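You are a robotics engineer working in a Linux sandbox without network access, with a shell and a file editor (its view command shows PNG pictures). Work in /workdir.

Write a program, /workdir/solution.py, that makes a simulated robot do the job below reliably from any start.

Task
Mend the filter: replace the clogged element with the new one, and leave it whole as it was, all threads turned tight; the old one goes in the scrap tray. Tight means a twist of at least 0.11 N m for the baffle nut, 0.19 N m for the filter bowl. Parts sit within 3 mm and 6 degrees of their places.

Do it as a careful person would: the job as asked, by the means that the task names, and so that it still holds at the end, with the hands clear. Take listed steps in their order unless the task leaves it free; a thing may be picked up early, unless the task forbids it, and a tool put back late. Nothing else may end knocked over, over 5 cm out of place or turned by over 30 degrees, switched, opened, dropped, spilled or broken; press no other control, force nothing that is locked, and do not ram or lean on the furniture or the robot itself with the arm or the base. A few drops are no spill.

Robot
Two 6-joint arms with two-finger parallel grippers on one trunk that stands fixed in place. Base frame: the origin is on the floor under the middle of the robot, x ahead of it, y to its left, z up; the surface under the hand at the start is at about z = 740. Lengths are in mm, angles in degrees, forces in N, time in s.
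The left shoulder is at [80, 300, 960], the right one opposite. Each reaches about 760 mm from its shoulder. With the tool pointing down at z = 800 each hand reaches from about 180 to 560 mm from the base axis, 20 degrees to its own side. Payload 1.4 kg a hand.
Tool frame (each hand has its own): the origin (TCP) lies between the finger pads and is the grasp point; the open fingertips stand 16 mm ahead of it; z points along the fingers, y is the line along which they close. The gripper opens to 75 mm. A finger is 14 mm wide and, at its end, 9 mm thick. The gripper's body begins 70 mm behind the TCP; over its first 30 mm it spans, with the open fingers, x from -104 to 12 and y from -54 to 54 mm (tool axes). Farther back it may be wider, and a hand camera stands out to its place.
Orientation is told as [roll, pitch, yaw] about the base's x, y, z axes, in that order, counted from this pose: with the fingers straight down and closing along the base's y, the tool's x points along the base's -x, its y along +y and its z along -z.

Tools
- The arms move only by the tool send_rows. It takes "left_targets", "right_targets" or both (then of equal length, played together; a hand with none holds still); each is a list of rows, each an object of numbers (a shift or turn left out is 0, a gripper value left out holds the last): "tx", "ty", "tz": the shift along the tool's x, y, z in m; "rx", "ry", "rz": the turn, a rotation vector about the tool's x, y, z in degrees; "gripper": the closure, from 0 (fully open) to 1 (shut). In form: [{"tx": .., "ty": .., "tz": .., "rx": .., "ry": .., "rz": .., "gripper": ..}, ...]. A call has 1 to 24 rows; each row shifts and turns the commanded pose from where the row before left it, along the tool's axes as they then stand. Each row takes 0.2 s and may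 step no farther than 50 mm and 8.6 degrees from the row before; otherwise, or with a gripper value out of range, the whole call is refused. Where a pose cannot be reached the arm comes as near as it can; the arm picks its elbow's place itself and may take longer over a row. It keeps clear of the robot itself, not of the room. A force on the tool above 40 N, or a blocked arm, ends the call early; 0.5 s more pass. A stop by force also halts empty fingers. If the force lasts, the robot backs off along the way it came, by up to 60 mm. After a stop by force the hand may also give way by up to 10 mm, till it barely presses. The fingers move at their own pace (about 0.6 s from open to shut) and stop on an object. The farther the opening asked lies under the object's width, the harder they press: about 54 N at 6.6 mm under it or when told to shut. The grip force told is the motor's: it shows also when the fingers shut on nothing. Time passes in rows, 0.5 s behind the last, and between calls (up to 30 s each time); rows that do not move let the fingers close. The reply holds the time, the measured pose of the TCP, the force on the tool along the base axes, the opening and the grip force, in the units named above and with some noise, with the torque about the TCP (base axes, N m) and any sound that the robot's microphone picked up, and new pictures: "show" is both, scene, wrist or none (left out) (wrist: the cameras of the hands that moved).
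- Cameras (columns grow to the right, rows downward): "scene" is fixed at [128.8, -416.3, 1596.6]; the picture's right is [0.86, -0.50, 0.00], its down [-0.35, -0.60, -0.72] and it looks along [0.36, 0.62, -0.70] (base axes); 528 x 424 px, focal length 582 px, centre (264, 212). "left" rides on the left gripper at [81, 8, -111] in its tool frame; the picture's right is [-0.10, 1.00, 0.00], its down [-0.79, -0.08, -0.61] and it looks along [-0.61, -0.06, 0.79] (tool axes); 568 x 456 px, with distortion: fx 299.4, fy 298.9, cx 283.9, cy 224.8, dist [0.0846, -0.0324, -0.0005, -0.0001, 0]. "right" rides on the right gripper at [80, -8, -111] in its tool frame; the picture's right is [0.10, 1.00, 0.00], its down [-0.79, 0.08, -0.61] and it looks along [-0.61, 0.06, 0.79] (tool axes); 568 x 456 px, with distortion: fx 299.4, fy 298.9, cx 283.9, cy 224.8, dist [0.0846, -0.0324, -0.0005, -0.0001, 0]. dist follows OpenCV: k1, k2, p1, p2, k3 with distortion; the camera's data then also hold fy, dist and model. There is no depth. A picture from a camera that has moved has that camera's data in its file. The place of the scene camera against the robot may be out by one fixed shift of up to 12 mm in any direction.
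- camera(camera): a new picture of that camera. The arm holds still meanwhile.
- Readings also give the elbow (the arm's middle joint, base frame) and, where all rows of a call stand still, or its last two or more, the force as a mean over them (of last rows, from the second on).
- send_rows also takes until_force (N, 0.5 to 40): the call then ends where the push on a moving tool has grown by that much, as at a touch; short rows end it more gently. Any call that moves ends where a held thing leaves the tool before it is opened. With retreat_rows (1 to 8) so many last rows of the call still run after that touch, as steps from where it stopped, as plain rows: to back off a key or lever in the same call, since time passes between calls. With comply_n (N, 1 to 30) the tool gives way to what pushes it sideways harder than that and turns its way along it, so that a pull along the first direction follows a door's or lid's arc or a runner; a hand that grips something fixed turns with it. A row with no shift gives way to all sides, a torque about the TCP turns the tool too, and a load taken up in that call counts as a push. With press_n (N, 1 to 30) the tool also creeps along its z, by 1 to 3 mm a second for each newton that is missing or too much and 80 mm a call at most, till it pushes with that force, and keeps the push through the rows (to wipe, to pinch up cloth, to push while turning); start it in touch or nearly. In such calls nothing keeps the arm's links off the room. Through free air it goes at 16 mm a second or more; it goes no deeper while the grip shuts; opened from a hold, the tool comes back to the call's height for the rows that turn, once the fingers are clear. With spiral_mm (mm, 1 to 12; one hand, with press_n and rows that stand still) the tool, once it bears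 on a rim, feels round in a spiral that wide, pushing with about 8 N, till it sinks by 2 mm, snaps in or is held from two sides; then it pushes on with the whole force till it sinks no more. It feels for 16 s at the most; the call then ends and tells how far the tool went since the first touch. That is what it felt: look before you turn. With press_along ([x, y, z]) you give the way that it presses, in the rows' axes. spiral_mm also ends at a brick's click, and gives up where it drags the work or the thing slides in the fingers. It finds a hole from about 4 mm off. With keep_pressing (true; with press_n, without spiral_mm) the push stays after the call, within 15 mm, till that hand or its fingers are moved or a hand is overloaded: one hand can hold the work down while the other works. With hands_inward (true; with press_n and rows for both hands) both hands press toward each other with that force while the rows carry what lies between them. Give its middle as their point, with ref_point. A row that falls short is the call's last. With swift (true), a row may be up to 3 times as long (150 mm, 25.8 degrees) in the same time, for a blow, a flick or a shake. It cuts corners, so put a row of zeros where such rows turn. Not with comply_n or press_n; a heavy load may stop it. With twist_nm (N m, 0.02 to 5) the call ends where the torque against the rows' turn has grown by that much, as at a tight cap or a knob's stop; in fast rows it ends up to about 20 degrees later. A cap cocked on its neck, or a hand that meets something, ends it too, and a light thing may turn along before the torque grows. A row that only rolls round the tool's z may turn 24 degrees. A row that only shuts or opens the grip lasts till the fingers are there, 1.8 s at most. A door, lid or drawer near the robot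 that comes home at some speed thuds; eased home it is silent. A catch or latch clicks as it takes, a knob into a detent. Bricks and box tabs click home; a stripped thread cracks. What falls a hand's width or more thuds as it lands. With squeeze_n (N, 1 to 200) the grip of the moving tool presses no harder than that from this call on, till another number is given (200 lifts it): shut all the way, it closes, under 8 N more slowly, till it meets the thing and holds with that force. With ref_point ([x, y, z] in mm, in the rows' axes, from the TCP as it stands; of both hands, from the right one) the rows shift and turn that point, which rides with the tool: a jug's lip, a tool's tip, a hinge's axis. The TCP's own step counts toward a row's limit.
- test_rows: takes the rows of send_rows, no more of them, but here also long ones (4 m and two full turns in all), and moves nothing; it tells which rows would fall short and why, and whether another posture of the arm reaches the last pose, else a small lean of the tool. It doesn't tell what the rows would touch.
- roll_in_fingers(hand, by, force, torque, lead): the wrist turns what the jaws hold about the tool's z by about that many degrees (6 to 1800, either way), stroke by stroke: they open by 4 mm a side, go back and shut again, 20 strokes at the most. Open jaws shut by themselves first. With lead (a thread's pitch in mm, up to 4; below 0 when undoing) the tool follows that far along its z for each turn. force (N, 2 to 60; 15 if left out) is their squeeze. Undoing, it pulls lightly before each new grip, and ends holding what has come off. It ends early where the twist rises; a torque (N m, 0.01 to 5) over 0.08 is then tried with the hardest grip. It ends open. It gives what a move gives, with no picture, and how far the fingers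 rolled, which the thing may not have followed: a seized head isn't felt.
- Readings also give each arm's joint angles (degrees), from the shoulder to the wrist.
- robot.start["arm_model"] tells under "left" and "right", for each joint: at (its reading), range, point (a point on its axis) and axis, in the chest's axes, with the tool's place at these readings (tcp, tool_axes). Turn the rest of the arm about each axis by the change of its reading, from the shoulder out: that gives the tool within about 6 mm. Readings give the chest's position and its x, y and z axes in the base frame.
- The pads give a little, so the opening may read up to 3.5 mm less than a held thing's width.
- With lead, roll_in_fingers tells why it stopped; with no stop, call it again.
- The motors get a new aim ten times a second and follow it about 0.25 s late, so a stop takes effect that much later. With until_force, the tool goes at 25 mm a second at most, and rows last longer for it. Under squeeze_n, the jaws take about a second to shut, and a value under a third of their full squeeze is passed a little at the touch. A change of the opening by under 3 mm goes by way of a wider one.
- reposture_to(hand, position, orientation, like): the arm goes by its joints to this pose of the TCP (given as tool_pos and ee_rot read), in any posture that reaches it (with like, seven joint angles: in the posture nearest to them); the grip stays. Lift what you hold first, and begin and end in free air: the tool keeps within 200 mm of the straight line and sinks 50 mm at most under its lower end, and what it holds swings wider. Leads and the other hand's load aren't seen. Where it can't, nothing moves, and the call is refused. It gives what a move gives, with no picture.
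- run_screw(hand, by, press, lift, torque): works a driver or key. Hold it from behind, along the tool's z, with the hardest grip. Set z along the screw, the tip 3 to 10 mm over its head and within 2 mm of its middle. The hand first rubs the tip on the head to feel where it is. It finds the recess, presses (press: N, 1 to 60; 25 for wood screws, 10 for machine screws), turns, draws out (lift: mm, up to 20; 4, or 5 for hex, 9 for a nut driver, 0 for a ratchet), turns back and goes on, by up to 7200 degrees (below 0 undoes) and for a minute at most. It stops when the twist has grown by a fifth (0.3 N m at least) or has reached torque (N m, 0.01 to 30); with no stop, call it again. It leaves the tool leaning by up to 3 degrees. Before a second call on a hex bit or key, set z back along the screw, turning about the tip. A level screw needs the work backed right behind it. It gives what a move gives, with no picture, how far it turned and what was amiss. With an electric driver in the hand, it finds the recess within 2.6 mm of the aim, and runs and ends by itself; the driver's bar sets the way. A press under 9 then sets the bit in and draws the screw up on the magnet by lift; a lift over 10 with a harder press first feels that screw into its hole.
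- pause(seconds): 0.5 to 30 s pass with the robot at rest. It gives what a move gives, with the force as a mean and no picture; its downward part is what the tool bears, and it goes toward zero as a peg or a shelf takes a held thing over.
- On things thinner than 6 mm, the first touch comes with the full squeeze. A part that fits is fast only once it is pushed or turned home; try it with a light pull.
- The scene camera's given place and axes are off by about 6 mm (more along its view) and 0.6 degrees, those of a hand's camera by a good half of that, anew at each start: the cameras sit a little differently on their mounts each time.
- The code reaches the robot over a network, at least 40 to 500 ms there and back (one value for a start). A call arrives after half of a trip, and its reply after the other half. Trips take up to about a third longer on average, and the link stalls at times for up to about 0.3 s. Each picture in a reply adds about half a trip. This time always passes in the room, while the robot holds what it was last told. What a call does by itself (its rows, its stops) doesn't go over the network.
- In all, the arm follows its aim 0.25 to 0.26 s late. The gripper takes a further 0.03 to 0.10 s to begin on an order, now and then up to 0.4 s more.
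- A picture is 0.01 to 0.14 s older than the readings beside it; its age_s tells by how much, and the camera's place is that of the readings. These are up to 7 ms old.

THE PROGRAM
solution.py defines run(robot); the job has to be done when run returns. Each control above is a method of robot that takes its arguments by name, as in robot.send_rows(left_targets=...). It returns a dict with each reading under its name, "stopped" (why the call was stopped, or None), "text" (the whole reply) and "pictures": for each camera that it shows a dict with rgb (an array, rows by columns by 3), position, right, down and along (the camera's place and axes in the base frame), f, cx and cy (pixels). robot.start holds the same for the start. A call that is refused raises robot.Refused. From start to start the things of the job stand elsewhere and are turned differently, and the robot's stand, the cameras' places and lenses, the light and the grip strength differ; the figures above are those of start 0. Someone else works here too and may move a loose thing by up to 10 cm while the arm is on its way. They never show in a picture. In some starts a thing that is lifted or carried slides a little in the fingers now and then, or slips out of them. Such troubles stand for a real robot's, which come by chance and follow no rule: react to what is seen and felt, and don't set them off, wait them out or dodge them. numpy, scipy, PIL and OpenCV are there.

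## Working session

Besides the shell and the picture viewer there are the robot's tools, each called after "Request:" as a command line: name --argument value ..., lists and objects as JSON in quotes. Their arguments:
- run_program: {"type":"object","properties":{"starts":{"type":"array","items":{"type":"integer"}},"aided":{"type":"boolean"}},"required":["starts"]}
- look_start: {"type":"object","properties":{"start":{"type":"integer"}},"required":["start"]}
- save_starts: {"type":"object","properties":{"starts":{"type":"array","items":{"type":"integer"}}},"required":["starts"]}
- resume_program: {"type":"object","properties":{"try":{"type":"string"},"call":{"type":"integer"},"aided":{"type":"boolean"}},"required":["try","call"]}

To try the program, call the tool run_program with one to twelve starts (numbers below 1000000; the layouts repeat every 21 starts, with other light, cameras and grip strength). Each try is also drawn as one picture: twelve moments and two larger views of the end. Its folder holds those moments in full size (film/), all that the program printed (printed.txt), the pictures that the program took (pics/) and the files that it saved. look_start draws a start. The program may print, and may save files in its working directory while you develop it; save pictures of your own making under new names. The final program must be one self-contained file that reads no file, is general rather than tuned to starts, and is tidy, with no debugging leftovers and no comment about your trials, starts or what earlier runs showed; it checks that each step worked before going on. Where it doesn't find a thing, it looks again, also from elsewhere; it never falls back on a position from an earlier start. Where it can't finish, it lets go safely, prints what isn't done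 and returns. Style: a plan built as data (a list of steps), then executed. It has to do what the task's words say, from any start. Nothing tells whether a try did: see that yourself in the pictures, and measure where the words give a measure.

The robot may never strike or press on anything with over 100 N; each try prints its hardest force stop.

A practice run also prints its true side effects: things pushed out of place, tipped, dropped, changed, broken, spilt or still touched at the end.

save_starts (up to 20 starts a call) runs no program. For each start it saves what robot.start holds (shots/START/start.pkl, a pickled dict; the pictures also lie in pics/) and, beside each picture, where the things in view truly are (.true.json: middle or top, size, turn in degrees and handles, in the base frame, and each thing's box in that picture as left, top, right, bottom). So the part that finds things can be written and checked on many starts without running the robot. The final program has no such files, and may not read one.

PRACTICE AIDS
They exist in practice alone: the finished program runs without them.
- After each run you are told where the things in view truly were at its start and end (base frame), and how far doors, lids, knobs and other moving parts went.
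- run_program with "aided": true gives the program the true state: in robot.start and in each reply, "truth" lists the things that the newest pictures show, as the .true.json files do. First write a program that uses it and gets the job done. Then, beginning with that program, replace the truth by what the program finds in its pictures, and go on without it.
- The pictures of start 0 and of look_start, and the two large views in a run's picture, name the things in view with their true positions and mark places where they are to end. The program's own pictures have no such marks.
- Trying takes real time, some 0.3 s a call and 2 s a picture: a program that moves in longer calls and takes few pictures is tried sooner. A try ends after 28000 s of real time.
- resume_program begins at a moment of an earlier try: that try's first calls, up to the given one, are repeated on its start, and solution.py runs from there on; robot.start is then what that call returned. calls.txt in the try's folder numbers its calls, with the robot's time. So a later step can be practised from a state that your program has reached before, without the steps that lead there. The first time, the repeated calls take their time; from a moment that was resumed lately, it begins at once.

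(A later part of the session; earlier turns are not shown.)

```bash
cd /workdir && ls -la . parts dev runs && cat parts/p1_vision.py
```

```text
.:
total 64
drwxr-xr-x  9 agent agent  4096 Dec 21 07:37 .
drwxr-xr-x 22 root  root   4096 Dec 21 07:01 ..
drwxr-xr-x  2 agent agent  4096 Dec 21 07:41 __pycache__
drwxr-xr-x  2 agent agent  4096 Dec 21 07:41 dev
drwxr-xr-x  2 agent agent  4096 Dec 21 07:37 parts
drwxr-xr-x  2 agent agent  4096 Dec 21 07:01 pics
drwxr-xr-x  7 agent agent  4096 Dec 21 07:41 runs
drwxr-xr-x 42 agent agent  4096 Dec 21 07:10 shots
-rw-r--r--  1 agent agent 27081 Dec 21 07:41 solution.py
drwxr-xr-x  3 agent agent  4096 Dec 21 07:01 start0

dev:
total 9776
drwxr-xr-x 2 agent agent    4096 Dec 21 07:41 .
drwxr-xr-x 9 agent agent    4096 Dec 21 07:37 ..
-rw-r--r-- 1 agent agent    2865 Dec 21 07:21 ba.py
-rw-r--r-- 1 agent agent    1082 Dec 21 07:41 common.py
-rw-r--r-- 1 agent agent     746 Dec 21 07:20 crop.py
-rw-r--r-- 1 agent agent    1227 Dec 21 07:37 e1.py
-rw-r--r-- 1 agent agent    1693 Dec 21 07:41 e2.py
-rw-r--r-- 1 agent agent    5384 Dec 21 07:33 eng.py
-rw-r--r-- 1 agent agent    3842 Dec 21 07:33 fil.py
-rw-r--r-- 1 agent agent    2813 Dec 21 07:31 fing.py
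-rw-r--r-- 1 agent agent     520 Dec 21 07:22 fr.py
-rw-r--r-- 1 agent agent     785 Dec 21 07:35 fr2.py
-rw-r--r-- 1 agent agent    2175 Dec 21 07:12 kin.py
-rw-r--r-- 1 agent agent    1408 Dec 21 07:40 lib.py
-rw-r--r-- 1 agent agent     745 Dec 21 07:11 m.py
-rw-r--r-- 1 agent agent 3412035 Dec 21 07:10 m0.png
-rw-r--r-- 1 agent agent 3373454 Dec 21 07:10 m1.png
-rw-r--r-- 1 agent agent     138 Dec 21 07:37 mk.sh
-rw-r--r-- 1 agent agent     339 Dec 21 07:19 mont.py
-rw-r--r-- 1 agent agent     409 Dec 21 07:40 sh.py
-rw-r--r-- 1 agent agent    1111 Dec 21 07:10 summ.py
-rw-r--r-- 1 agent agent     477 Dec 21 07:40 t.py
-rw-r--r-- 1 agent agent    1219 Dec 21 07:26 tri.py
-rw-r--r-- 1 agent agent    2067 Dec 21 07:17 xlib.py
-rw-r--r-- 1 agent agent 3124755 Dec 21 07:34 z.png

parts:
total 40
drwxr-xr-x 2 agent agent  4096 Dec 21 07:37 .
drwxr-xr-x 9 agent agent  4096 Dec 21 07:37 ..
-rw-r--r-- 1 agent agent  2180 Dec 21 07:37 dbg.py
-rw-r--r-- 1 agent agent 10487 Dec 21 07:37 p1_vision.py
-rw-r--r-- 1 agent agent  9666 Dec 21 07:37 p2_arm.py
-rw-r--r-- 1 agent agent  1973 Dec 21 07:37 p3_models.py

runs:
total 28
drwxr-xr-x 7 agent agent 4096 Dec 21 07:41 .
drwxr-xr-x 9 agent agent 4096 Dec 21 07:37 ..
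drwxr-xr-x 4 agent agent 4096 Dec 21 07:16 003_start2
drwxr-xr-x 4 agent agent 4096 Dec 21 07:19 004_start2
drwxr-xr-x 4 agent agent 4096 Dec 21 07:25 005_start5
drwxr-xr-x 4 agent agent 4096 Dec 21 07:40 006_start2
drwxr-xr-x 4 agent agent 4096 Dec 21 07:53 007_start2
import cv2
import numpy as np
from numpy.linalg import inv, norm
from scipy.spatial.transform import Rotation

UP = np.array([0.0, 0.0, 1.0])
DOWN_TOOL = np.diag([-1.0, 1.0, -1.0])
LIGHT, RED, BLUE = np.eye(3)


# ------------------------------------------------------------------ poses

def turn(vector):
    """Rotation matrix of a rotation vector in degrees."""
    return cv2.Rodrigues(np.radians(np.asarray(vector, float)))[0]


def turn_of(rotation):
    return np.degrees(Rotation.from_matrix(rotation).as_rotvec())


def frame(position=(0, 0, 0), rotation=np.eye(3)):
    pose = np.eye(4)
    pose[:3, :3], pose[:3, 3] = rotation, position
    return pose


def apply(pose, points):
    return np.asarray(points, float) @ pose[:3, :3].T + pose[:3, 3]


def shifted(pose, twist):
    """The pose moved by twist[:3] and turned on the spot by twist[3:], in the outer axes."""
    twist = np.r_[twist, np.zeros(6 - len(twist))]
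    return frame(pose[:3, 3] + twist[:3], turn(twist[3:]) @ pose[:3, :3])


def gap(start, goal):
    """The twist that takes one pose to another."""
    return np.r_[goal[:3, 3] - start[:3, 3], turn_of(goal[:3, :3] @ start[:3, :3].T)]


def heading(vector):
    return np.degrees(np.arctan2(vector[1], vector[0]))


def level(angle):
    return np.array([np.cos(np.radians(angle)), np.sin(np.radians(angle)), 0.0])


def tool_at(point, yaw, tilt):
    """Tool pose whose fingers lean from straight down by tilt toward the heading yaw."""
    return frame(point, turn([0, 0, yaw]) @ turn([0, -tilt, 0]) @ DOWN_TOOL)


# ------------------------------------------------------------------ edges and pictures
# An edge sample has four rows: point, tangent, outward direction, and the mix of the
# channels LIGHT, RED and BLUE that rises outward.

def line(start, end, outward, mix, count):
    start, end = np.array(start, float), np.array(end, float)
    edges = np.zeros((count, 4, 3))
    edges[:, 0] = start + np.outer((np.arange(count) + 0.5) / count, end - start)
    edges[:, 1], edges[:, 2], edges[:, 3] = (end - start) / norm(end - start), outward, mix
    return edges


def arc(radius, z, middle, half, outward, mix, count):
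    """Part of a circle round the z axis; outward is given as (radial, axial)."""
    radial = np.array([level(middle + half * (2 * (i + 0.5) / count - 1)) for i in range(count)])
    edges = np.zeros((count, 4, 3))
    edges[:, 0], edges[:, 1] = radius * radial + z * UP, np.cross(UP, radial)
    edges[:, 2], edges[:, 3] = outward[0] * radial + outward[1] * UP, mix
    return edges


def flanks(eye, radius, low, high, mix, count):
    """The two straight outlines of a cylinder round the z axis."""
    half = np.degrees(np.arccos(min(radius / max(norm(eye[:2]), 1e-6), 0.99)))
    sides = [level(heading(eye) + sign * half) for sign in (-1, 1)]
    return np.concatenate([line(radius * u + low * UP, radius * u + high * UP, u, mix, count) for u in sides])


def drum(radius, low, high):
    return np.array([radius * level(a) + z * UP for a in range(0, 360, 20) for z in (low, high)])


def block(half_x, half_y, low, high):
    return np.array([(i * half_x, j * half_y, z) for i in (-1, 1) for j in (-1, 1) for z in (low, high)], float)


def carried(pose, edges):
    edges = edges.copy()
    edges[:, :3] = edges[:, :3] @ pose[:3, :3].T
    edges[:, 0] += pose[:3, 3]
    return edges


class Shot:
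    """One picture: its lens, its pose, and the part of it that the hand hides."""

    def __init__(self, picture):
        self.rgb = np.asarray(picture["rgb"])
        r, g, b = np.moveaxis(self.rgb.astype(np.float32), 2, 0)
        self.channels = cv2.GaussianBlur(np.dstack([(r + g + b) / 3, r - g, b - (r + g) / 2]), (0, 0), 0.6)
        self.focal = np.array([picture["f"], picture.get("fy", picture["f"])])
        self.centre = np.array([picture["cx"], picture["cy"]])
        self.dist = np.array(picture.get("dist", np.zeros(5)), float)
        self.size = np.array(self.rgb.shape[1::-1])
        u, _, vt = np.linalg.svd(np.array([picture["right"], picture["down"], picture["along"]]).T)
        self.pose = frame(picture["position"], u @ vt)
        self.hidden = np.zeros(self.rgb.shape[:2], np.uint8)

    def project(self, points):
        """Pixels of points given in the camera's frame."""
        xy = points[..., :2] / np.maximum(points[..., 2:], 1)
        r2 = np.minimum((xy ** 2).sum(-1, keepdims=True), 2.5)
        k1, k2, skew = self.dist[0], self.dist[1], self.dist[[3, 2]]
        xy = xy * (1 + k1 * r2 + k2 * r2 ** 2 + 2 * (xy @ skew)[..., None]) + r2 * skew
        return xy * self.focal + self.centre

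    def sample(self, pixels):
        pixels = pixels.astype(np.float32)
        return cv2.remap(self.channels, pixels[..., 0], pixels[..., 1], cv2.INTER_LINEAR,
                         borderMode=cv2.BORDER_REPLICATE)

    def cover(self, solids, grow=2):
        """Mask of convex solids given in the camera's frame."""
        mask = np.zeros(self.rgb.shape[:2], np.uint8)
        for solid in solids:
            hull = cv2.convexHull(np.round(self.project(solid)).clip(-3000, 3000).astype(np.int32))
            cv2.fillConvexPoly(mask, hull, 1)
            if grow:
                cv2.polylines(mask, [hull], True, 1, 2 * grow)
        return mask

    def shows(self, points, mask):
        pixels = np.round(self.project(points)).astype(int)
        inside = ((pixels >= 3) & (pixels < self.size - 3)).all(-1) & (points[..., 2] > 20)
        pixels = pixels.clip(0, self.size - 1)
        return inside & (mask[pixels[..., 1], pixels[..., 0]] == 0)

    def visible(self, view, layers):
        """Of layers [(edges, solids in front of them)], the samples that can be seen."""
        return np.concatenate([
            edges[self.shows(apply(view, edges[:, 0]), self.hidden | self.cover([apply(view, s) for s in solids]))]
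            for edges, solids in layers])

    def normals(self, edges):
        pixels = self.project(edges[:, 0])
        tangent = self.project(edges[:, 0] + 0.2 * edges[:, 1]) - pixels
        outward = self.project(edges[:, 0] + 0.2 * edges[:, 2]) - pixels
        normal = tangent[:, ::-1] * [1, -1] / (norm(tangent, axis=1, keepdims=True) + 1e-9)
        return pixels, normal * np.where((normal * outward).sum(1) < 0, -1, 1)[:, None]

    def steps(self, pixels, normal, mix, span):
        """Offset and height of the best step in the picture along each normal."""
        offsets = np.arange(-span - 1, span + 1.01, 0.5)
        ray = pixels[:, None] + normal[:, None] * offsets[:, None]
        along = (normal[:, ::-1] * [1, -1])[:, None]
        profile = sum(np.einsum("ijk,ik->ij", self.sample(ray + k * along), mix) for k in (-1, 0, 1)) / 3
        slope = profile[:, 2:] - profile[:, :-2]
        before, here, after = slope[:, :-2], slope[:, 1:-1], slope[:, 2:]
        offsets = offsets[2:-2]
        merit = np.where((here >= before) & (here > after), here, 0) * np.exp(-0.5 * (offsets / span) ** 2)
        best = np.arange(len(merit)), merit.argmax(1)
        a, b, c = before[best], here[best], after[best]
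        found = merit.max(1) > 0
        fine = np.where(found, 0.25 * (a - c) / np.minimum(a - 2 * b + c, -1e-6), 0)
        return offsets[best[1]] + fine, np.where(found, b, 0)


class Fit:
    """The pose of an edge model in a picture.

    outline(eye) gives the model's layers as seen from eye; view(x) gives its pose in the
    camera for the unknowns x, which are expected at zero with the given covariance.
    """

    def __init__(self, shot, outline, view, covariance, reach=0, tries=3):
        self.shot, self.outline, self.view = shot, outline, view
        self.prior = inv(covariance)
        self.x, self.information = np.zeros(len(covariance)), np.zeros_like(covariance)
        self.share, self.count, self.merit = 0.0, 0, -np.inf
        for x in self.guesses(reach, tries):
            self.refine(x)

    def linearise(self, x):
        view = self.view(x)
        edges = self.shot.visible(view, self.outline(inv(view)[:3, 3]))
        pixels, normal = self.shot.normals(carried(view, edges))
        moved = [self.shot.project(apply(self.view(x + 0.01 * step), edges[:, 0])) for step in np.eye(len(x))]
        return edges, pixels, normal, (np.stack(moved, -1) - pixels[..., None]) / 0.01

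    def guesses(self, reach, tries):
        """Starting values: zero, and the best shifts of the whole outline within reach pixels."""
        zero = np.zeros(len(self.x))
        edges, pixels, normal, motion = self.linearise(zero)
        if not reach or len(edges) < 8:
            return [zero]
        ticks = np.arange(-reach, reach + 0.1, 2.0)
        shifts = np.stack(np.meshgrid(ticks, ticks), -1).reshape(-1, 1, 2)
        contrast = self.shot.sample(pixels + shifts + 2 * normal) - self.shot.sample(pixels + shifts - 2 * normal)
        merit = np.einsum("ijk,jk->ij", contrast, edges[:, 3]).clip(-15, 15).mean(1)
        motion = motion.reshape(-1, len(zero))
        guesses = [zero]
        for _ in range(tries):
            shift = shifts[merit.argmax(), 0]
            merit[norm(shifts[:, 0] - shift, axis=1) < 7] = -np.inf
            guesses.append(np.linalg.solve(motion.T @ motion / len(edges) + self.prior,
                                           motion.T @ np.tile(shift, len(edges)) / len(edges)))
        return guesses

    def refine(self, x):
        for span in (7, 5, 3.5, 2.5, 2, 2):
            edges, pixels, normal, motion = self.linearise(x)
            if len(edges) < 8:
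                return
            offset, height = self.shot.steps(pixels, normal, edges[:, 3], span)
            jacobian = np.einsum("ijk,ij->ik", motion, normal)
            step = np.zeros(len(x))
            for _ in range(3):
                miss = offset - jacobian @ step
                weight = np.clip((height - 1) / 3, 0, 1) / (1 + (3 * miss / span) ** 2) / 0.8 ** 2
                information = jacobian.T @ (jacobian * weight[:, None])
                step = np.linalg.solve(information + self.prior, jacobian.T @ (weight * offset) - self.prior @ x)
            x = x + step
        good = (np.abs(miss) < 0.9) & (height > 1.5)
        merit = (np.clip(height / 5, 0, 1) * np.exp(-miss ** 2)).mean() - 0.004 * x @ self.prior @ x
        if merit > self.merit:
            self.x, self.information, self.merit = x, information, merit
            self.share, self.count = good.mean(), good.sum()
            self.debug = pixels, pixels + normal * offset[:, None], good
```

```bash
cd /workdir && cat parts/p2_arm.py parts/p3_models.py parts/dbg.py
```

```text
# ------------------------------------------------------------------ the hand

def finger_outline(width):
    edges = []
    for s in (-1, 1):
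        def at(x, thickness, z):
            return x, s * (width / 2 + thickness), z
        edges += [line(at(6.6, 3.23, 12.5), at(6.6, 7.35, -10.7), (0, s, 0), LIGHT, 10),
                  line(at(6.6, 8.27, -13.65), at(6.6, 19.97, -41.7), (0, s, 0), LIGHT, 12),
                  line(at(-13.4, 0.84, 10.5), at(-23.5, 0.84, -3), (0, -s, 0), LIGHT, 6),
                  line(at(-23.5, 0.84, -3), at(-37.3, 0.84, -25), (0, -s, 0), LIGHT, 8),
                  line(at(6.6, 0.5, 15), at(6.6, 2, 15), UP, LIGHT, 3)]
    return [(np.concatenate(edges), [])]


def hand_solids(width):
    """Fingers and body as convex solids in the tool's frame."""
    tip = [(7, 0, 15), (7, 3, 15), (-8, 0, 16), (-8, 3, 16), (7, 8, -12), (7, 0, -12), (-29, 0, -12)]
    root = [(7, 0, -12), (7, 8, -12), (-29, 0, -12), (7, 25, -51), (7, 27, -60), (7, 0, -60), (-55, 0, -60),
            (-55, 27, -60)]
    fingers = [(np.array(part) + [0, width / 2, 0]) * [1, s, 1] for part in (tip, root) for s in (-1, 1)]
    return fingers + [block(56, 56, -100, -56) - [44, 0, 0]]


class Arm:
    """One arm: its kinematics, the error of its readings, and moves that allow for its friction."""

    STIFFNESS = np.radians([80.0, 80.0, 80.0, 10.0, 10.0, 10.0])  # N m per degree
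    MARGIN = 7.0

    def __init__(self, robot, side):
        self.robot, self.side = robot, side
        start = robot.start
        model = start["arm_model"][side]
        real = norm(model["axis"], axis=1) > 0.5
        chest = frame(start["chest position"], np.array(start["chest axes"]).T)
        self.zero = np.array(model["at"])[real]
        self.limits = np.array(model["range"])[real] + [self.MARGIN, -self.MARGIN]
        self.pivots = apply(chest, np.array(model["point"])[real])
        self.axes = np.array(model["axis"])[real] @ chest[:3, :3].T
        self.axes /= norm(self.axes, axis=1, keepdims=True)
        self.rest = self.aim = self.told(start)
        self.q = self.aim_q = self.zero
        self.band = np.array([0.28, 1.1, 0.8, 0.6, 0.7, 0.45])
        self.error = np.zeros(18)
        self.doubt = np.diag(np.r_[np.full(6, 0.5), 6, 6, 6, 2.5, 2.5, 2.5, 1.5, 1.5, 1.5, 1.5, 1.5, 1.5] ** 2)
        self.seen_q = self.zero
        self.mount = inv(self.rest) @ Shot(start["pictures"][side]).pose
        self.read(start)

    def told(self, reply):
        lean = Rotation.from_euler("xyz", reply[self.side + "_ee_rot"], degrees=True).as_matrix()
        return frame(reply[self.side + "_tool_pos"], lean @ DOWN_TOOL)

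    def read(self, reply):
        self.reply = reply
        self.q = self.solve(self.told(reply), self.q, limited=False)[0]
        self.width = reply[self.side + "_width"]

    def forward(self, q):
        """The tool's pose by the motors, and its twist per degree of each joint."""
        chain, axes, pivots = np.eye(4), [], []
        for axis, pivot, angle in zip(self.axes, self.pivots, q - self.zero):
            axes.append(chain[:3, :3] @ axis)
            pivots.append(apply(chain, pivot))
            rotation = turn(axis * angle)
            chain = chain @ frame(pivot - rotation @ pivot, rotation)
        pose = chain @ self.rest
        return pose, np.c_[np.radians(np.cross(axes, pose[:3, 3] - np.array(pivots))), axes].T

    def error_basis(self, q):
        """The reading's error is made of joint offsets, a twist fixed in the room and one fixed in the tool."""
        pose, jacobian = self.forward(q)
        return pose, jacobian, np.c_[jacobian, np.eye(6), np.kron(np.eye(2), pose[:3, :3])]

    def true_forward(self, q):
        pose, jacobian, basis = self.error_basis(q)
        return shifted(pose, basis @ self.error), jacobian

    @property
    def pose(self):
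        return self.true_forward(self.q)[0]

    def solve(self, goal, q, forward=None, limited=True):
        """Joint angles for a pose, and whether they reach it."""
        scale = np.array([1, 1, 1, 3.5, 3.5, 3.5])
        for _ in range(30):
            pose, jacobian = (forward or self.forward)(q)
            miss, jacobian = scale * gap(pose, goal), scale[:, None] * jacobian
            if norm(miss) < 0.02:
                return q, True
            step = np.linalg.solve(jacobian.T @ jacobian + 0.01 * np.eye(6), jacobian.T @ miss)
            q = q + step * min(1, 25 / np.abs(step).max())
            if limited:
                q = q.clip(*self.limits.T)
        return q, False

    def joints(self, goal, q=None):
        q, reached = self.solve(goal, self.q if q is None else q, self.true_forward)
        return q if reached and q[2] > 28 else None

    def call(self, rows, **options):
        reply = self.robot.send_rows(**{self.side + "_targets": rows}, **options)
        self.read(reply)
        note(self, reply)
        return reply

    def command(self, aims, wait=0, gripper=None, **options):
        """Sends the motors through these joint angles, a row or more for each."""
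        rows = []
        for q in aims:
            goal = self.forward(q)[0]
            twist = gap(self.aim, goal)
            count = int(max(norm(twist[:3]) / 45, norm(twist[3:]) / 8.4)) + 1
            for _ in range(count):
                local = (twist / count).reshape(2, 3) @ self.aim[:3, :3]
                rows.append(dict(zip(("tx", "ty", "tz", "rx", "ry", "rz"), np.r_[local[0] / 1000, local[1]].tolist())))
                self.aim = shifted(self.aim, twist / count)
            self.aim_q = q
        rows += [{"tx": 0.0} for _ in range(wait)]
        if gripper is not None:
            rows[0]["gripper"] = gripper
        for first in range(0, len(rows), 24):
            self.call(rows[first:first + 24], **options)

    def lean(self, q, force):
        """How far the aims must lie beyond q for the tool to push with this force."""
        return np.degrees(self.forward(q)[1][:3].T @ force) / 1000 / self.STIFFNESS

    def follow(self, poses, force=np.zeros(3), wait=0, **options):
        """Moves through these poses; each joint's aim leads it by its band of friction."""
        aims, last, lead = [], self.q, np.zeros(6)
        for pose in poses:
            q = self.joints(pose, last)
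            if q is None:
                raise RuntimeError("out of reach")
            lead = np.clip(lead + 4 * (q - last), -self.band, self.band)
            aims.append(q + lead + self.lean(q, force))
            last = q
        self.command(aims, wait, **options)

    def line_to(self, goal, start=None, speed=25.0):
        start = self.pose if start is None else start
        twist = gap(start, goal)
        count = int(max(norm(twist[:3]) / speed, norm(twist[3:]) / 7.0)) + 1
        return [shifted(start, twist * (i + 1) / count) for i in range(count)]

    def move(self, goal, speed=25.0, wait=2, **options):
        self.follow(self.line_to(goal, speed=speed), wait=wait, **options)

    def settle(self, goal, within=0.7, tries=6):
        """Nudges each joint through its friction until the tool is at the goal."""
        target = self.joints(goal)
        if target is None:
            raise RuntimeError("out of reach")
        for attempt in range(tries):
            twist = gap(self.pose, goal)
            if norm(twist[:3]) < within and norm(twist[3:]) < 0.6 * within:
                break
            miss = target - self.q
            lead = self.aim_q - self.q
            wanted = np.abs(miss) > within * np.array([0.05, 0.05, 0.05, 0.08, 0.08, 0.2])
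            edge = np.maximum(lead * np.sign(miss), 0.7 * self.band)
            self.command([np.where(wanted, target + np.sign(miss) * edge, self.q + 0.5 * lead)], wait=2)

    def jaws(self, width, squeeze=200):
        self.call([{"gripper": 1 - width / 75}], squeeze_n=squeeze)

    def look(self):
        self.command([], wait=2)
        shot = Shot(self.robot.camera(camera=self.side)["pictures"][self.side])
        shot.pose = self.pose @ self.mount
        shot.hidden = shot.cover([apply(inv(self.mount), s) for s in hand_solids(self.width)], 3)
        note_shot(self, shot)
        return shot

    def find_fingers(self, shot):
        """Sets the camera's place on the hand from where the fingers show."""
        hidden, shot.hidden = shot.hidden, np.zeros_like(shot.hidden)
        mount = self.mount
        fit = Fit(shot, lambda eye: finger_outline(self.width), lambda x: inv(mount @ frame(x[:3], turn(x[3:]))),
                  np.diag([2.5, 2.5, 5, 0.3, 0.3, 0.3]) ** 2, reach=20)
        shot.hidden = hidden
        if fit.share > 0.85:
            self.mount = inv(fit.view(fit.x))
        return fit

    def locate(self, shot, outline, place, reach=14):
        """Corrects the arm's readings from a picture of a fixed thing that stands at place."""
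        pose, _, basis = self.error_basis(self.q)
        guess = shifted(pose, basis @ self.error)
        drift = min(np.abs(self.q - self.seen_q).max() / 40, 1.0)
        doubt = self.doubt.copy()
        doubt[6:12, 6:12] += np.diag([0.5, 0.5, 0.5, 0.15, 0.15, 0.15]) ** 2 * (1 + 5 * drift)
        covariance = basis @ doubt @ basis.T
        fit = Fit(shot, outline, lambda x: inv(shifted(guess, x) @ self.mount) @ place, covariance, reach)
        note_fit("locate", fit)
        if fit.share > 0.6 and fit.count > 25:
            gain = doubt @ basis.T @ inv(covariance)
            self.error = self.error + gain @ fit.x
            self.doubt = doubt - gain @ (covariance - inv(fit.prior + fit.information)) @ gain.T
            self.seen_q = self.q
            shot.pose = self.pose @ self.mount
        return fit


# ------------------------------------------------------------------ the things

HEAD = [block(29, 29, 5, 57), block(34, 21, 5, 36), block(10, 50, 24, 44)]


def base_outline(eye, above=()):
    """The filter's plate and label; the origin is on the table under its axis."""
    plate = []
    for side, depth, half in ((0, 40, 60), (180, 40, 60), (90, 60, 40), (270, 60, 40)):
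        out, along = level(side), level(side + 90) * (half - 2)
        near = eye @ out > depth + 0.15 * eye[2]
        top = out * depth + 4.8 * UP
        if near:
            plate.append(line(out * depth - along, out * depth + along, out, RED + 0.3 * LIGHT, int(half * 0.4)))
        else:
            plate.append(line(top - along, top + along, out, RED, int(half * 0.4)))
    layers = [(np.concatenate(plate), HEAD + [drum(27, 55, 68)] + list(above))]
    if -eye[0] - 28 > 0.3 * norm(eye - [-28, 0, 46]):
        label = [line((-28.4, -19, z), (-28.4, 19, z), s * UP, -LIGHT, 10) for z, s in ((41.1, -1), (51.7, 1))]
        label += [line((-28.4, s * 21.4, 42.5), (-28.4, s * 21.4, 50), (0, s, 0), -LIGHT, 4) for s in (-1, 1)]
        layers.append((np.concatenate(label), list(above[1:])))
    return layers


def bowl_outline(eye):
    """The bowl's blue ring and black knob; the origin is at its open end."""
    front = heading(eye)
    ring = [arc(26.25, 9.85, front, 70, (0, -1), -BLUE, 16), arc(23.8, 28.2, front, 70, (0, 1), -BLUE, 16),
            flanks(eye, 26.25, 12, 26, -BLUE, 6)]
    knob = [flanks(eye, 5.5, 84, 91, LIGHT, 3), arc(5.5, 82.8, front, 50, (0, -1), LIGHT, 3),
            arc(5.5, 91.9, front + 180, 50, (0, 1), LIGHT, 3)]
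    return [(np.concatenate(ring + knob), [])]


def lifted(outline, eye, height):
    up = frame(height * UP)
    return [(carried(up, edges), [apply(up, s) for s in solids]) for edges, solids in outline(eye - height * UP)]


def whole_outline(eye):
    return base_outline(eye, [drum(27, 55, 142)]) + lifted(bowl_outline, eye, 58)


import pickle, os
np.set_printoptions(precision=2, suppress=True, linewidth=220)
LOG = []
SHOTS = []
QUIET = [False]


def note(arm, reply):
    h = arm.side
    r = {k: v for k, v in reply.items() if k not in ("pictures",)}
    LOG.append(dict(side=h, q=arm.q.copy(), aim=arm.aim_q.copy(), pose=arm.pose, reply=r, error=arm.error.copy()))
    extra = [x for x in reply["text"].split("\n") if not x.startswith(("left_", "right_", "time", "chest", "left joints", "right joints"))]
    if not QUIET[0] or extra or reply["stopped"]:
        print(f"  t={reply['time']:.1f} {h[0]} p={arm.pose[:3, 3]} lead={arm.aim_q - arm.q} F={reply[h + '_force']} T={reply[h + '_ft_torque']} w={arm.width} g={reply[h + '_grasp_force']}", reply["stopped"] or "", extra or "")


def note_shot(arm, shot):
    shot.index = len(SHOTS)
    SHOTS.append(dict(side=arm.side, shot=dict(vars(shot), channels=None), q=arm.q.copy(), width=arm.width, mount=arm.mount, told=arm.forward(arm.q)[0], pose=arm.pose, time=arm.reply["time"], truth=getattr(arm.robot, "last_truth", None), fits=[]))


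def note_fit(name, fit):
    print(f"  fit#{getattr(fit.shot, 'index', -1)} {name} x={fit.x} share={fit.share:.2f} n={fit.count} merit={fit.merit:.2f}")
    if hasattr(fit.shot, "index"):
        SHOTS[fit.shot.index]["fits"].append((name, fit.view(fit.x), getattr(fit, "debug", None), fit.share))


class Spy:
    def __init__(self, robot):
        self.robot, self.start, self.Refused = robot, robot.start, robot.Refused
        self.last_truth = robot.start.get("truth")

    def __getattr__(self, name):
        def call(**kw):
            r = getattr(self.robot, name)(**kw)
            if "truth" in r:
                self.last_truth = r["truth"]
            return r
        return call


def truth(robot, name):
    for t in robot.last_truth or []:
        if t["name"] == name and "centre" in t:
            return t


def show_truth(robot, *names):
    for n in names:
        t = truth(robot, n)
        if t:
            print("  TRUTH", n, t["centre"], "yaw", t["yaw"], "tilt", t["tilt"], t["foot_top_z"])


def dump(**more):
    pickle.dump(dict(log=LOG, shots=SHOTS, **more), open("log.pkl", "wb"))
```

```bash
cd /workdir && cat dev/mk.sh dev/common.py dev/e2.py dev/lib.py dev/sh.py dev/mont.py dev/crop.py
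```

```text
cd /workdir; cat parts/p1_vision.py parts/p2_arm.py parts/p3_models.py parts/dbg.py "$@" > solution.py; python3 -m py_compile solution.py


def twist_now(a, sign):
    """torque about the vertical through the TCP, from the leads"""
    J = a.forward(a.q)[1].copy()
    J[:3] = np.degrees(J[:3]) / 1000
    tau = a.STIFFNESS * (a.aim_q - a.q)
    d = np.linalg.solve(J, [0, 0, 0, 0, 0, 1.0])
    fr = a.STIFFNESS * a.band
    return tau @ d, np.abs(d) @ fr, np.linalg.solve(J.T, tau)


def setup(robot, side):
    t = truth(robot, "filter bowl")
    place = frame([*t["centre"][:2], 740], turn([0, 0, t["yaw"] + 90]))
    a = Arm(robot, side)
    C = place[:3, 3]
    yaw = heading(C - a.pivots[0])
    a.move(shifted(a.pose, [0, 0, 50]))
    a.move(tool_at(C - 110 * level(yaw) + 190 * UP, yaw, 10))
    s = a.look(); f = a.find_fingers(s); note_fit("fingers", f)
    a.move(tool_at(C - 70 * level(yaw) + 130 * UP, yaw, 30))
    a.locate(a.look(), whole_outline, place, 40)
    return a, place, C, yaw


def swing(a, point, y0, y1, tilt=30, rise=0, step=7.0, **kw):
    n = int(abs(y1 - y0) / step) + 1
    a.follow([tool_at(point + UP * rise * (i + 1) / n, y0 + (y1 - y0) * (i + 1) / n, tilt) for i in range(n)], **kw)


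def run(robot):
    robot = Spy(robot)
    try:
        a, place, C, yaw = setup(robot, "left")
        goal = tool_at(C + 98 * UP, yaw, 30)
        a.move(goal); a.settle(goal)
        h = 0
        above = [drum(27, 55, 155)]
        base = lambda eye: base_outline(eye, above)
        last = yaw
        for k in range(14):
            print("stroke", k)
            P = C + (98 + h) * UP
            swing(a, P, last, yaw - 55, wait=2)
            a.locate(a.look(), base, place)
            show_truth(robot, "filter bowl")
            a.settle(tool_at(P, yaw - 55, 30))
            a.jaws(0, 30)
            if k == 0:
                for y in range(-55, -35, 2):
                    swing(a, P, yaw + y, yaw + y + 2, wait=3); print("    twist", twist_now(a, 1))
                swing(a, P, yaw - 35, yaw + 55, wait=3)
            else:
                swing(a, P, yaw - 55, yaw + 55, wait=3)
            print("    twist", twist_now(a, 1))
            last = yaw + 55
            z0 = a.pose[2, 3]
            p0 = a.pose
            a.follow([shifted(p0, [0, 0, 4]), shifted(p0, [0, 0, 8])], wait=3)
            print("    rise", a.pose[2, 3] - z0)
            if a.pose[2, 3] - z0 > 4:
                break
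            a.command([a.q], wait=1)
            a.jaws(75)
            h = truth(robot, "filter bowl")["centre"][2] - 844
        a.locate(a.look(), base, place)
        show_truth(robot, "filter bowl")
        for i in range(4):
            g = tool_at(C + (98 + h + 15 * (i + 1)) * UP, last, 30)
            a.move(g, speed=8); a.settle(g)
            a.locate(a.look(), base, place)
            show_truth(robot, "filter bowl", "baffle nut")
    finally:
        dump()
import pickle,sys,glob
for f in sorted(glob.glob('/workdir/parts/p*.py'))+['/workdir/parts/dbg.py']: exec(compile(open(f).read(),f,'exec'))
class Fake:
    def __init__(s,start): s.start=start
def start_of(n): return pickle.load(open(f'/workdir/shots/{n}/start.pkl','rb'))
def load(run):
    d=pickle.load(open(glob.glob(f'/workdir/runs/{run}*/log.pkl')[0],'rb'))
    return d
def shot_of(rec):
    v=rec['shot'];s=Shot(dict(rgb=v['rgb'],f=v['focal'][0],fy=v['focal'][1],cx=v['centre'][0],cy=v['centre'][1],dist=v['dist'],right=v['pose'][:3,0],down=v['pose'][:3,1],along=v['pose'][:3,2],position=v['pose'][:3,3]));s.hidden=v['hidden'];return s
def draw(rgb,Es,k=3,box=None,txt=''):
    im=cv2.resize((255*(rgb/255)**.7).astype(np.uint8),None,fx=k,fy=k,interpolation=cv2.INTER_CUBIC)
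    for uv,col in Es:
        for p in uv:
            if np.abs(p).max()<2000: cv2.circle(im,tuple(np.round(((p+.5)*k-.5)*8).astype(int)),7,col,-1,cv2.LINE_AA,3)
    im=im if box is None else im[int(box[1]*k):int(box[3]*k),int(box[0]*k):int(box[2]*k)].copy()
    cv2.putText(im,txt,(3,14),0,.5,(255,255,0),1);return im
def sheet(ims,n,name='/workdir/dev/z.png'):
    ims=list(ims)+[np.zeros_like(ims[0])]*(-len(ims)%n)
    cv2.imwrite(name,np.vstack([np.hstack(ims[i:i+n]) for i in range(0,len(ims),n)])[...,::-1])
def dots(debug):
    if debug is None: return []
    a,b,g=debug;return [(a[g],(0,255,0)),(a[~g],(255,0,0))]
# sh.py run ncols scale x0 y0 x1 y1 dots idx...
import sys;sys.path.insert(0,'/workdir/dev')
from lib import *
d=load(sys.argv[1]);n=int(sys.argv[2]);k=float(sys.argv[3]);box=list(map(int,sys.argv[4:8]));ims=[]
for i in map(int,sys.argv[9:]):
    r=d['shots'][i];ims.append(draw(r['shot']['rgb'],[e for f in r['fits'] for e in dots(f[2])] if sys.argv[8]=='1' else [],k,box,f"{i} t={r['time']}"))
sheet(ims,n)
import sys,glob
from PIL import Image,ImageDraw
fs=sys.argv[2:];n=int(sys.argv[1])
W=Image.new('RGB',(568*n,456*((len(fs)+n-1)//n)))
for i,f in enumerate(fs):
    im=Image.open(f).convert('RGB');im.thumbnail((568,456));ImageDraw.Draw(im).text((3,3),f[-36:],fill=(255,255,0));W.paste(im,(568*(i%n),456*(i//n)))
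W.save('/workdir/dev/z.png')
import sys
from PIL import Image,ImageDraw
# crop.py scale x0 y0 x1 y1 files
k,x0,y0,x1,y1=map(int,sys.argv[1:6]);fs=sys.argv[6:]
w,h=(x1-x0)*k,(y1-y0)*k
n=max(1,min(len(fs),2000//w))
W=Image.new('RGB',(w*n,h*((len(fs)+n-1)//n)))
for i,f in enumerate(fs):
    im=Image.open(f).convert('RGB').crop((x0,y0,x1,y1)).resize((w,h),Image.BICUBIC).point(lambda v:int(255*(v/255)**.7))
    d=ImageDraw.Draw(im)
    for x in range((x0+19)//20*20,x1,20): d.line([((x-x0+.5)*k,0),((x-x0+.5)*k,6)],fill='yellow');d.text(((x-x0)*k,8),str(x),fill='yellow')
    for y in range((y0+19)//20*20,y1,20): d.line([(0,(y-y0+.5)*k),(6,(y-y0+.5)*k)],fill='yellow');d.text((8,(y-y0)*k),str(y),fill='yellow')
    W.paste(im,(w*(i%n),h*(i//n)))
W.save('/workdir/dev/z.png')
```

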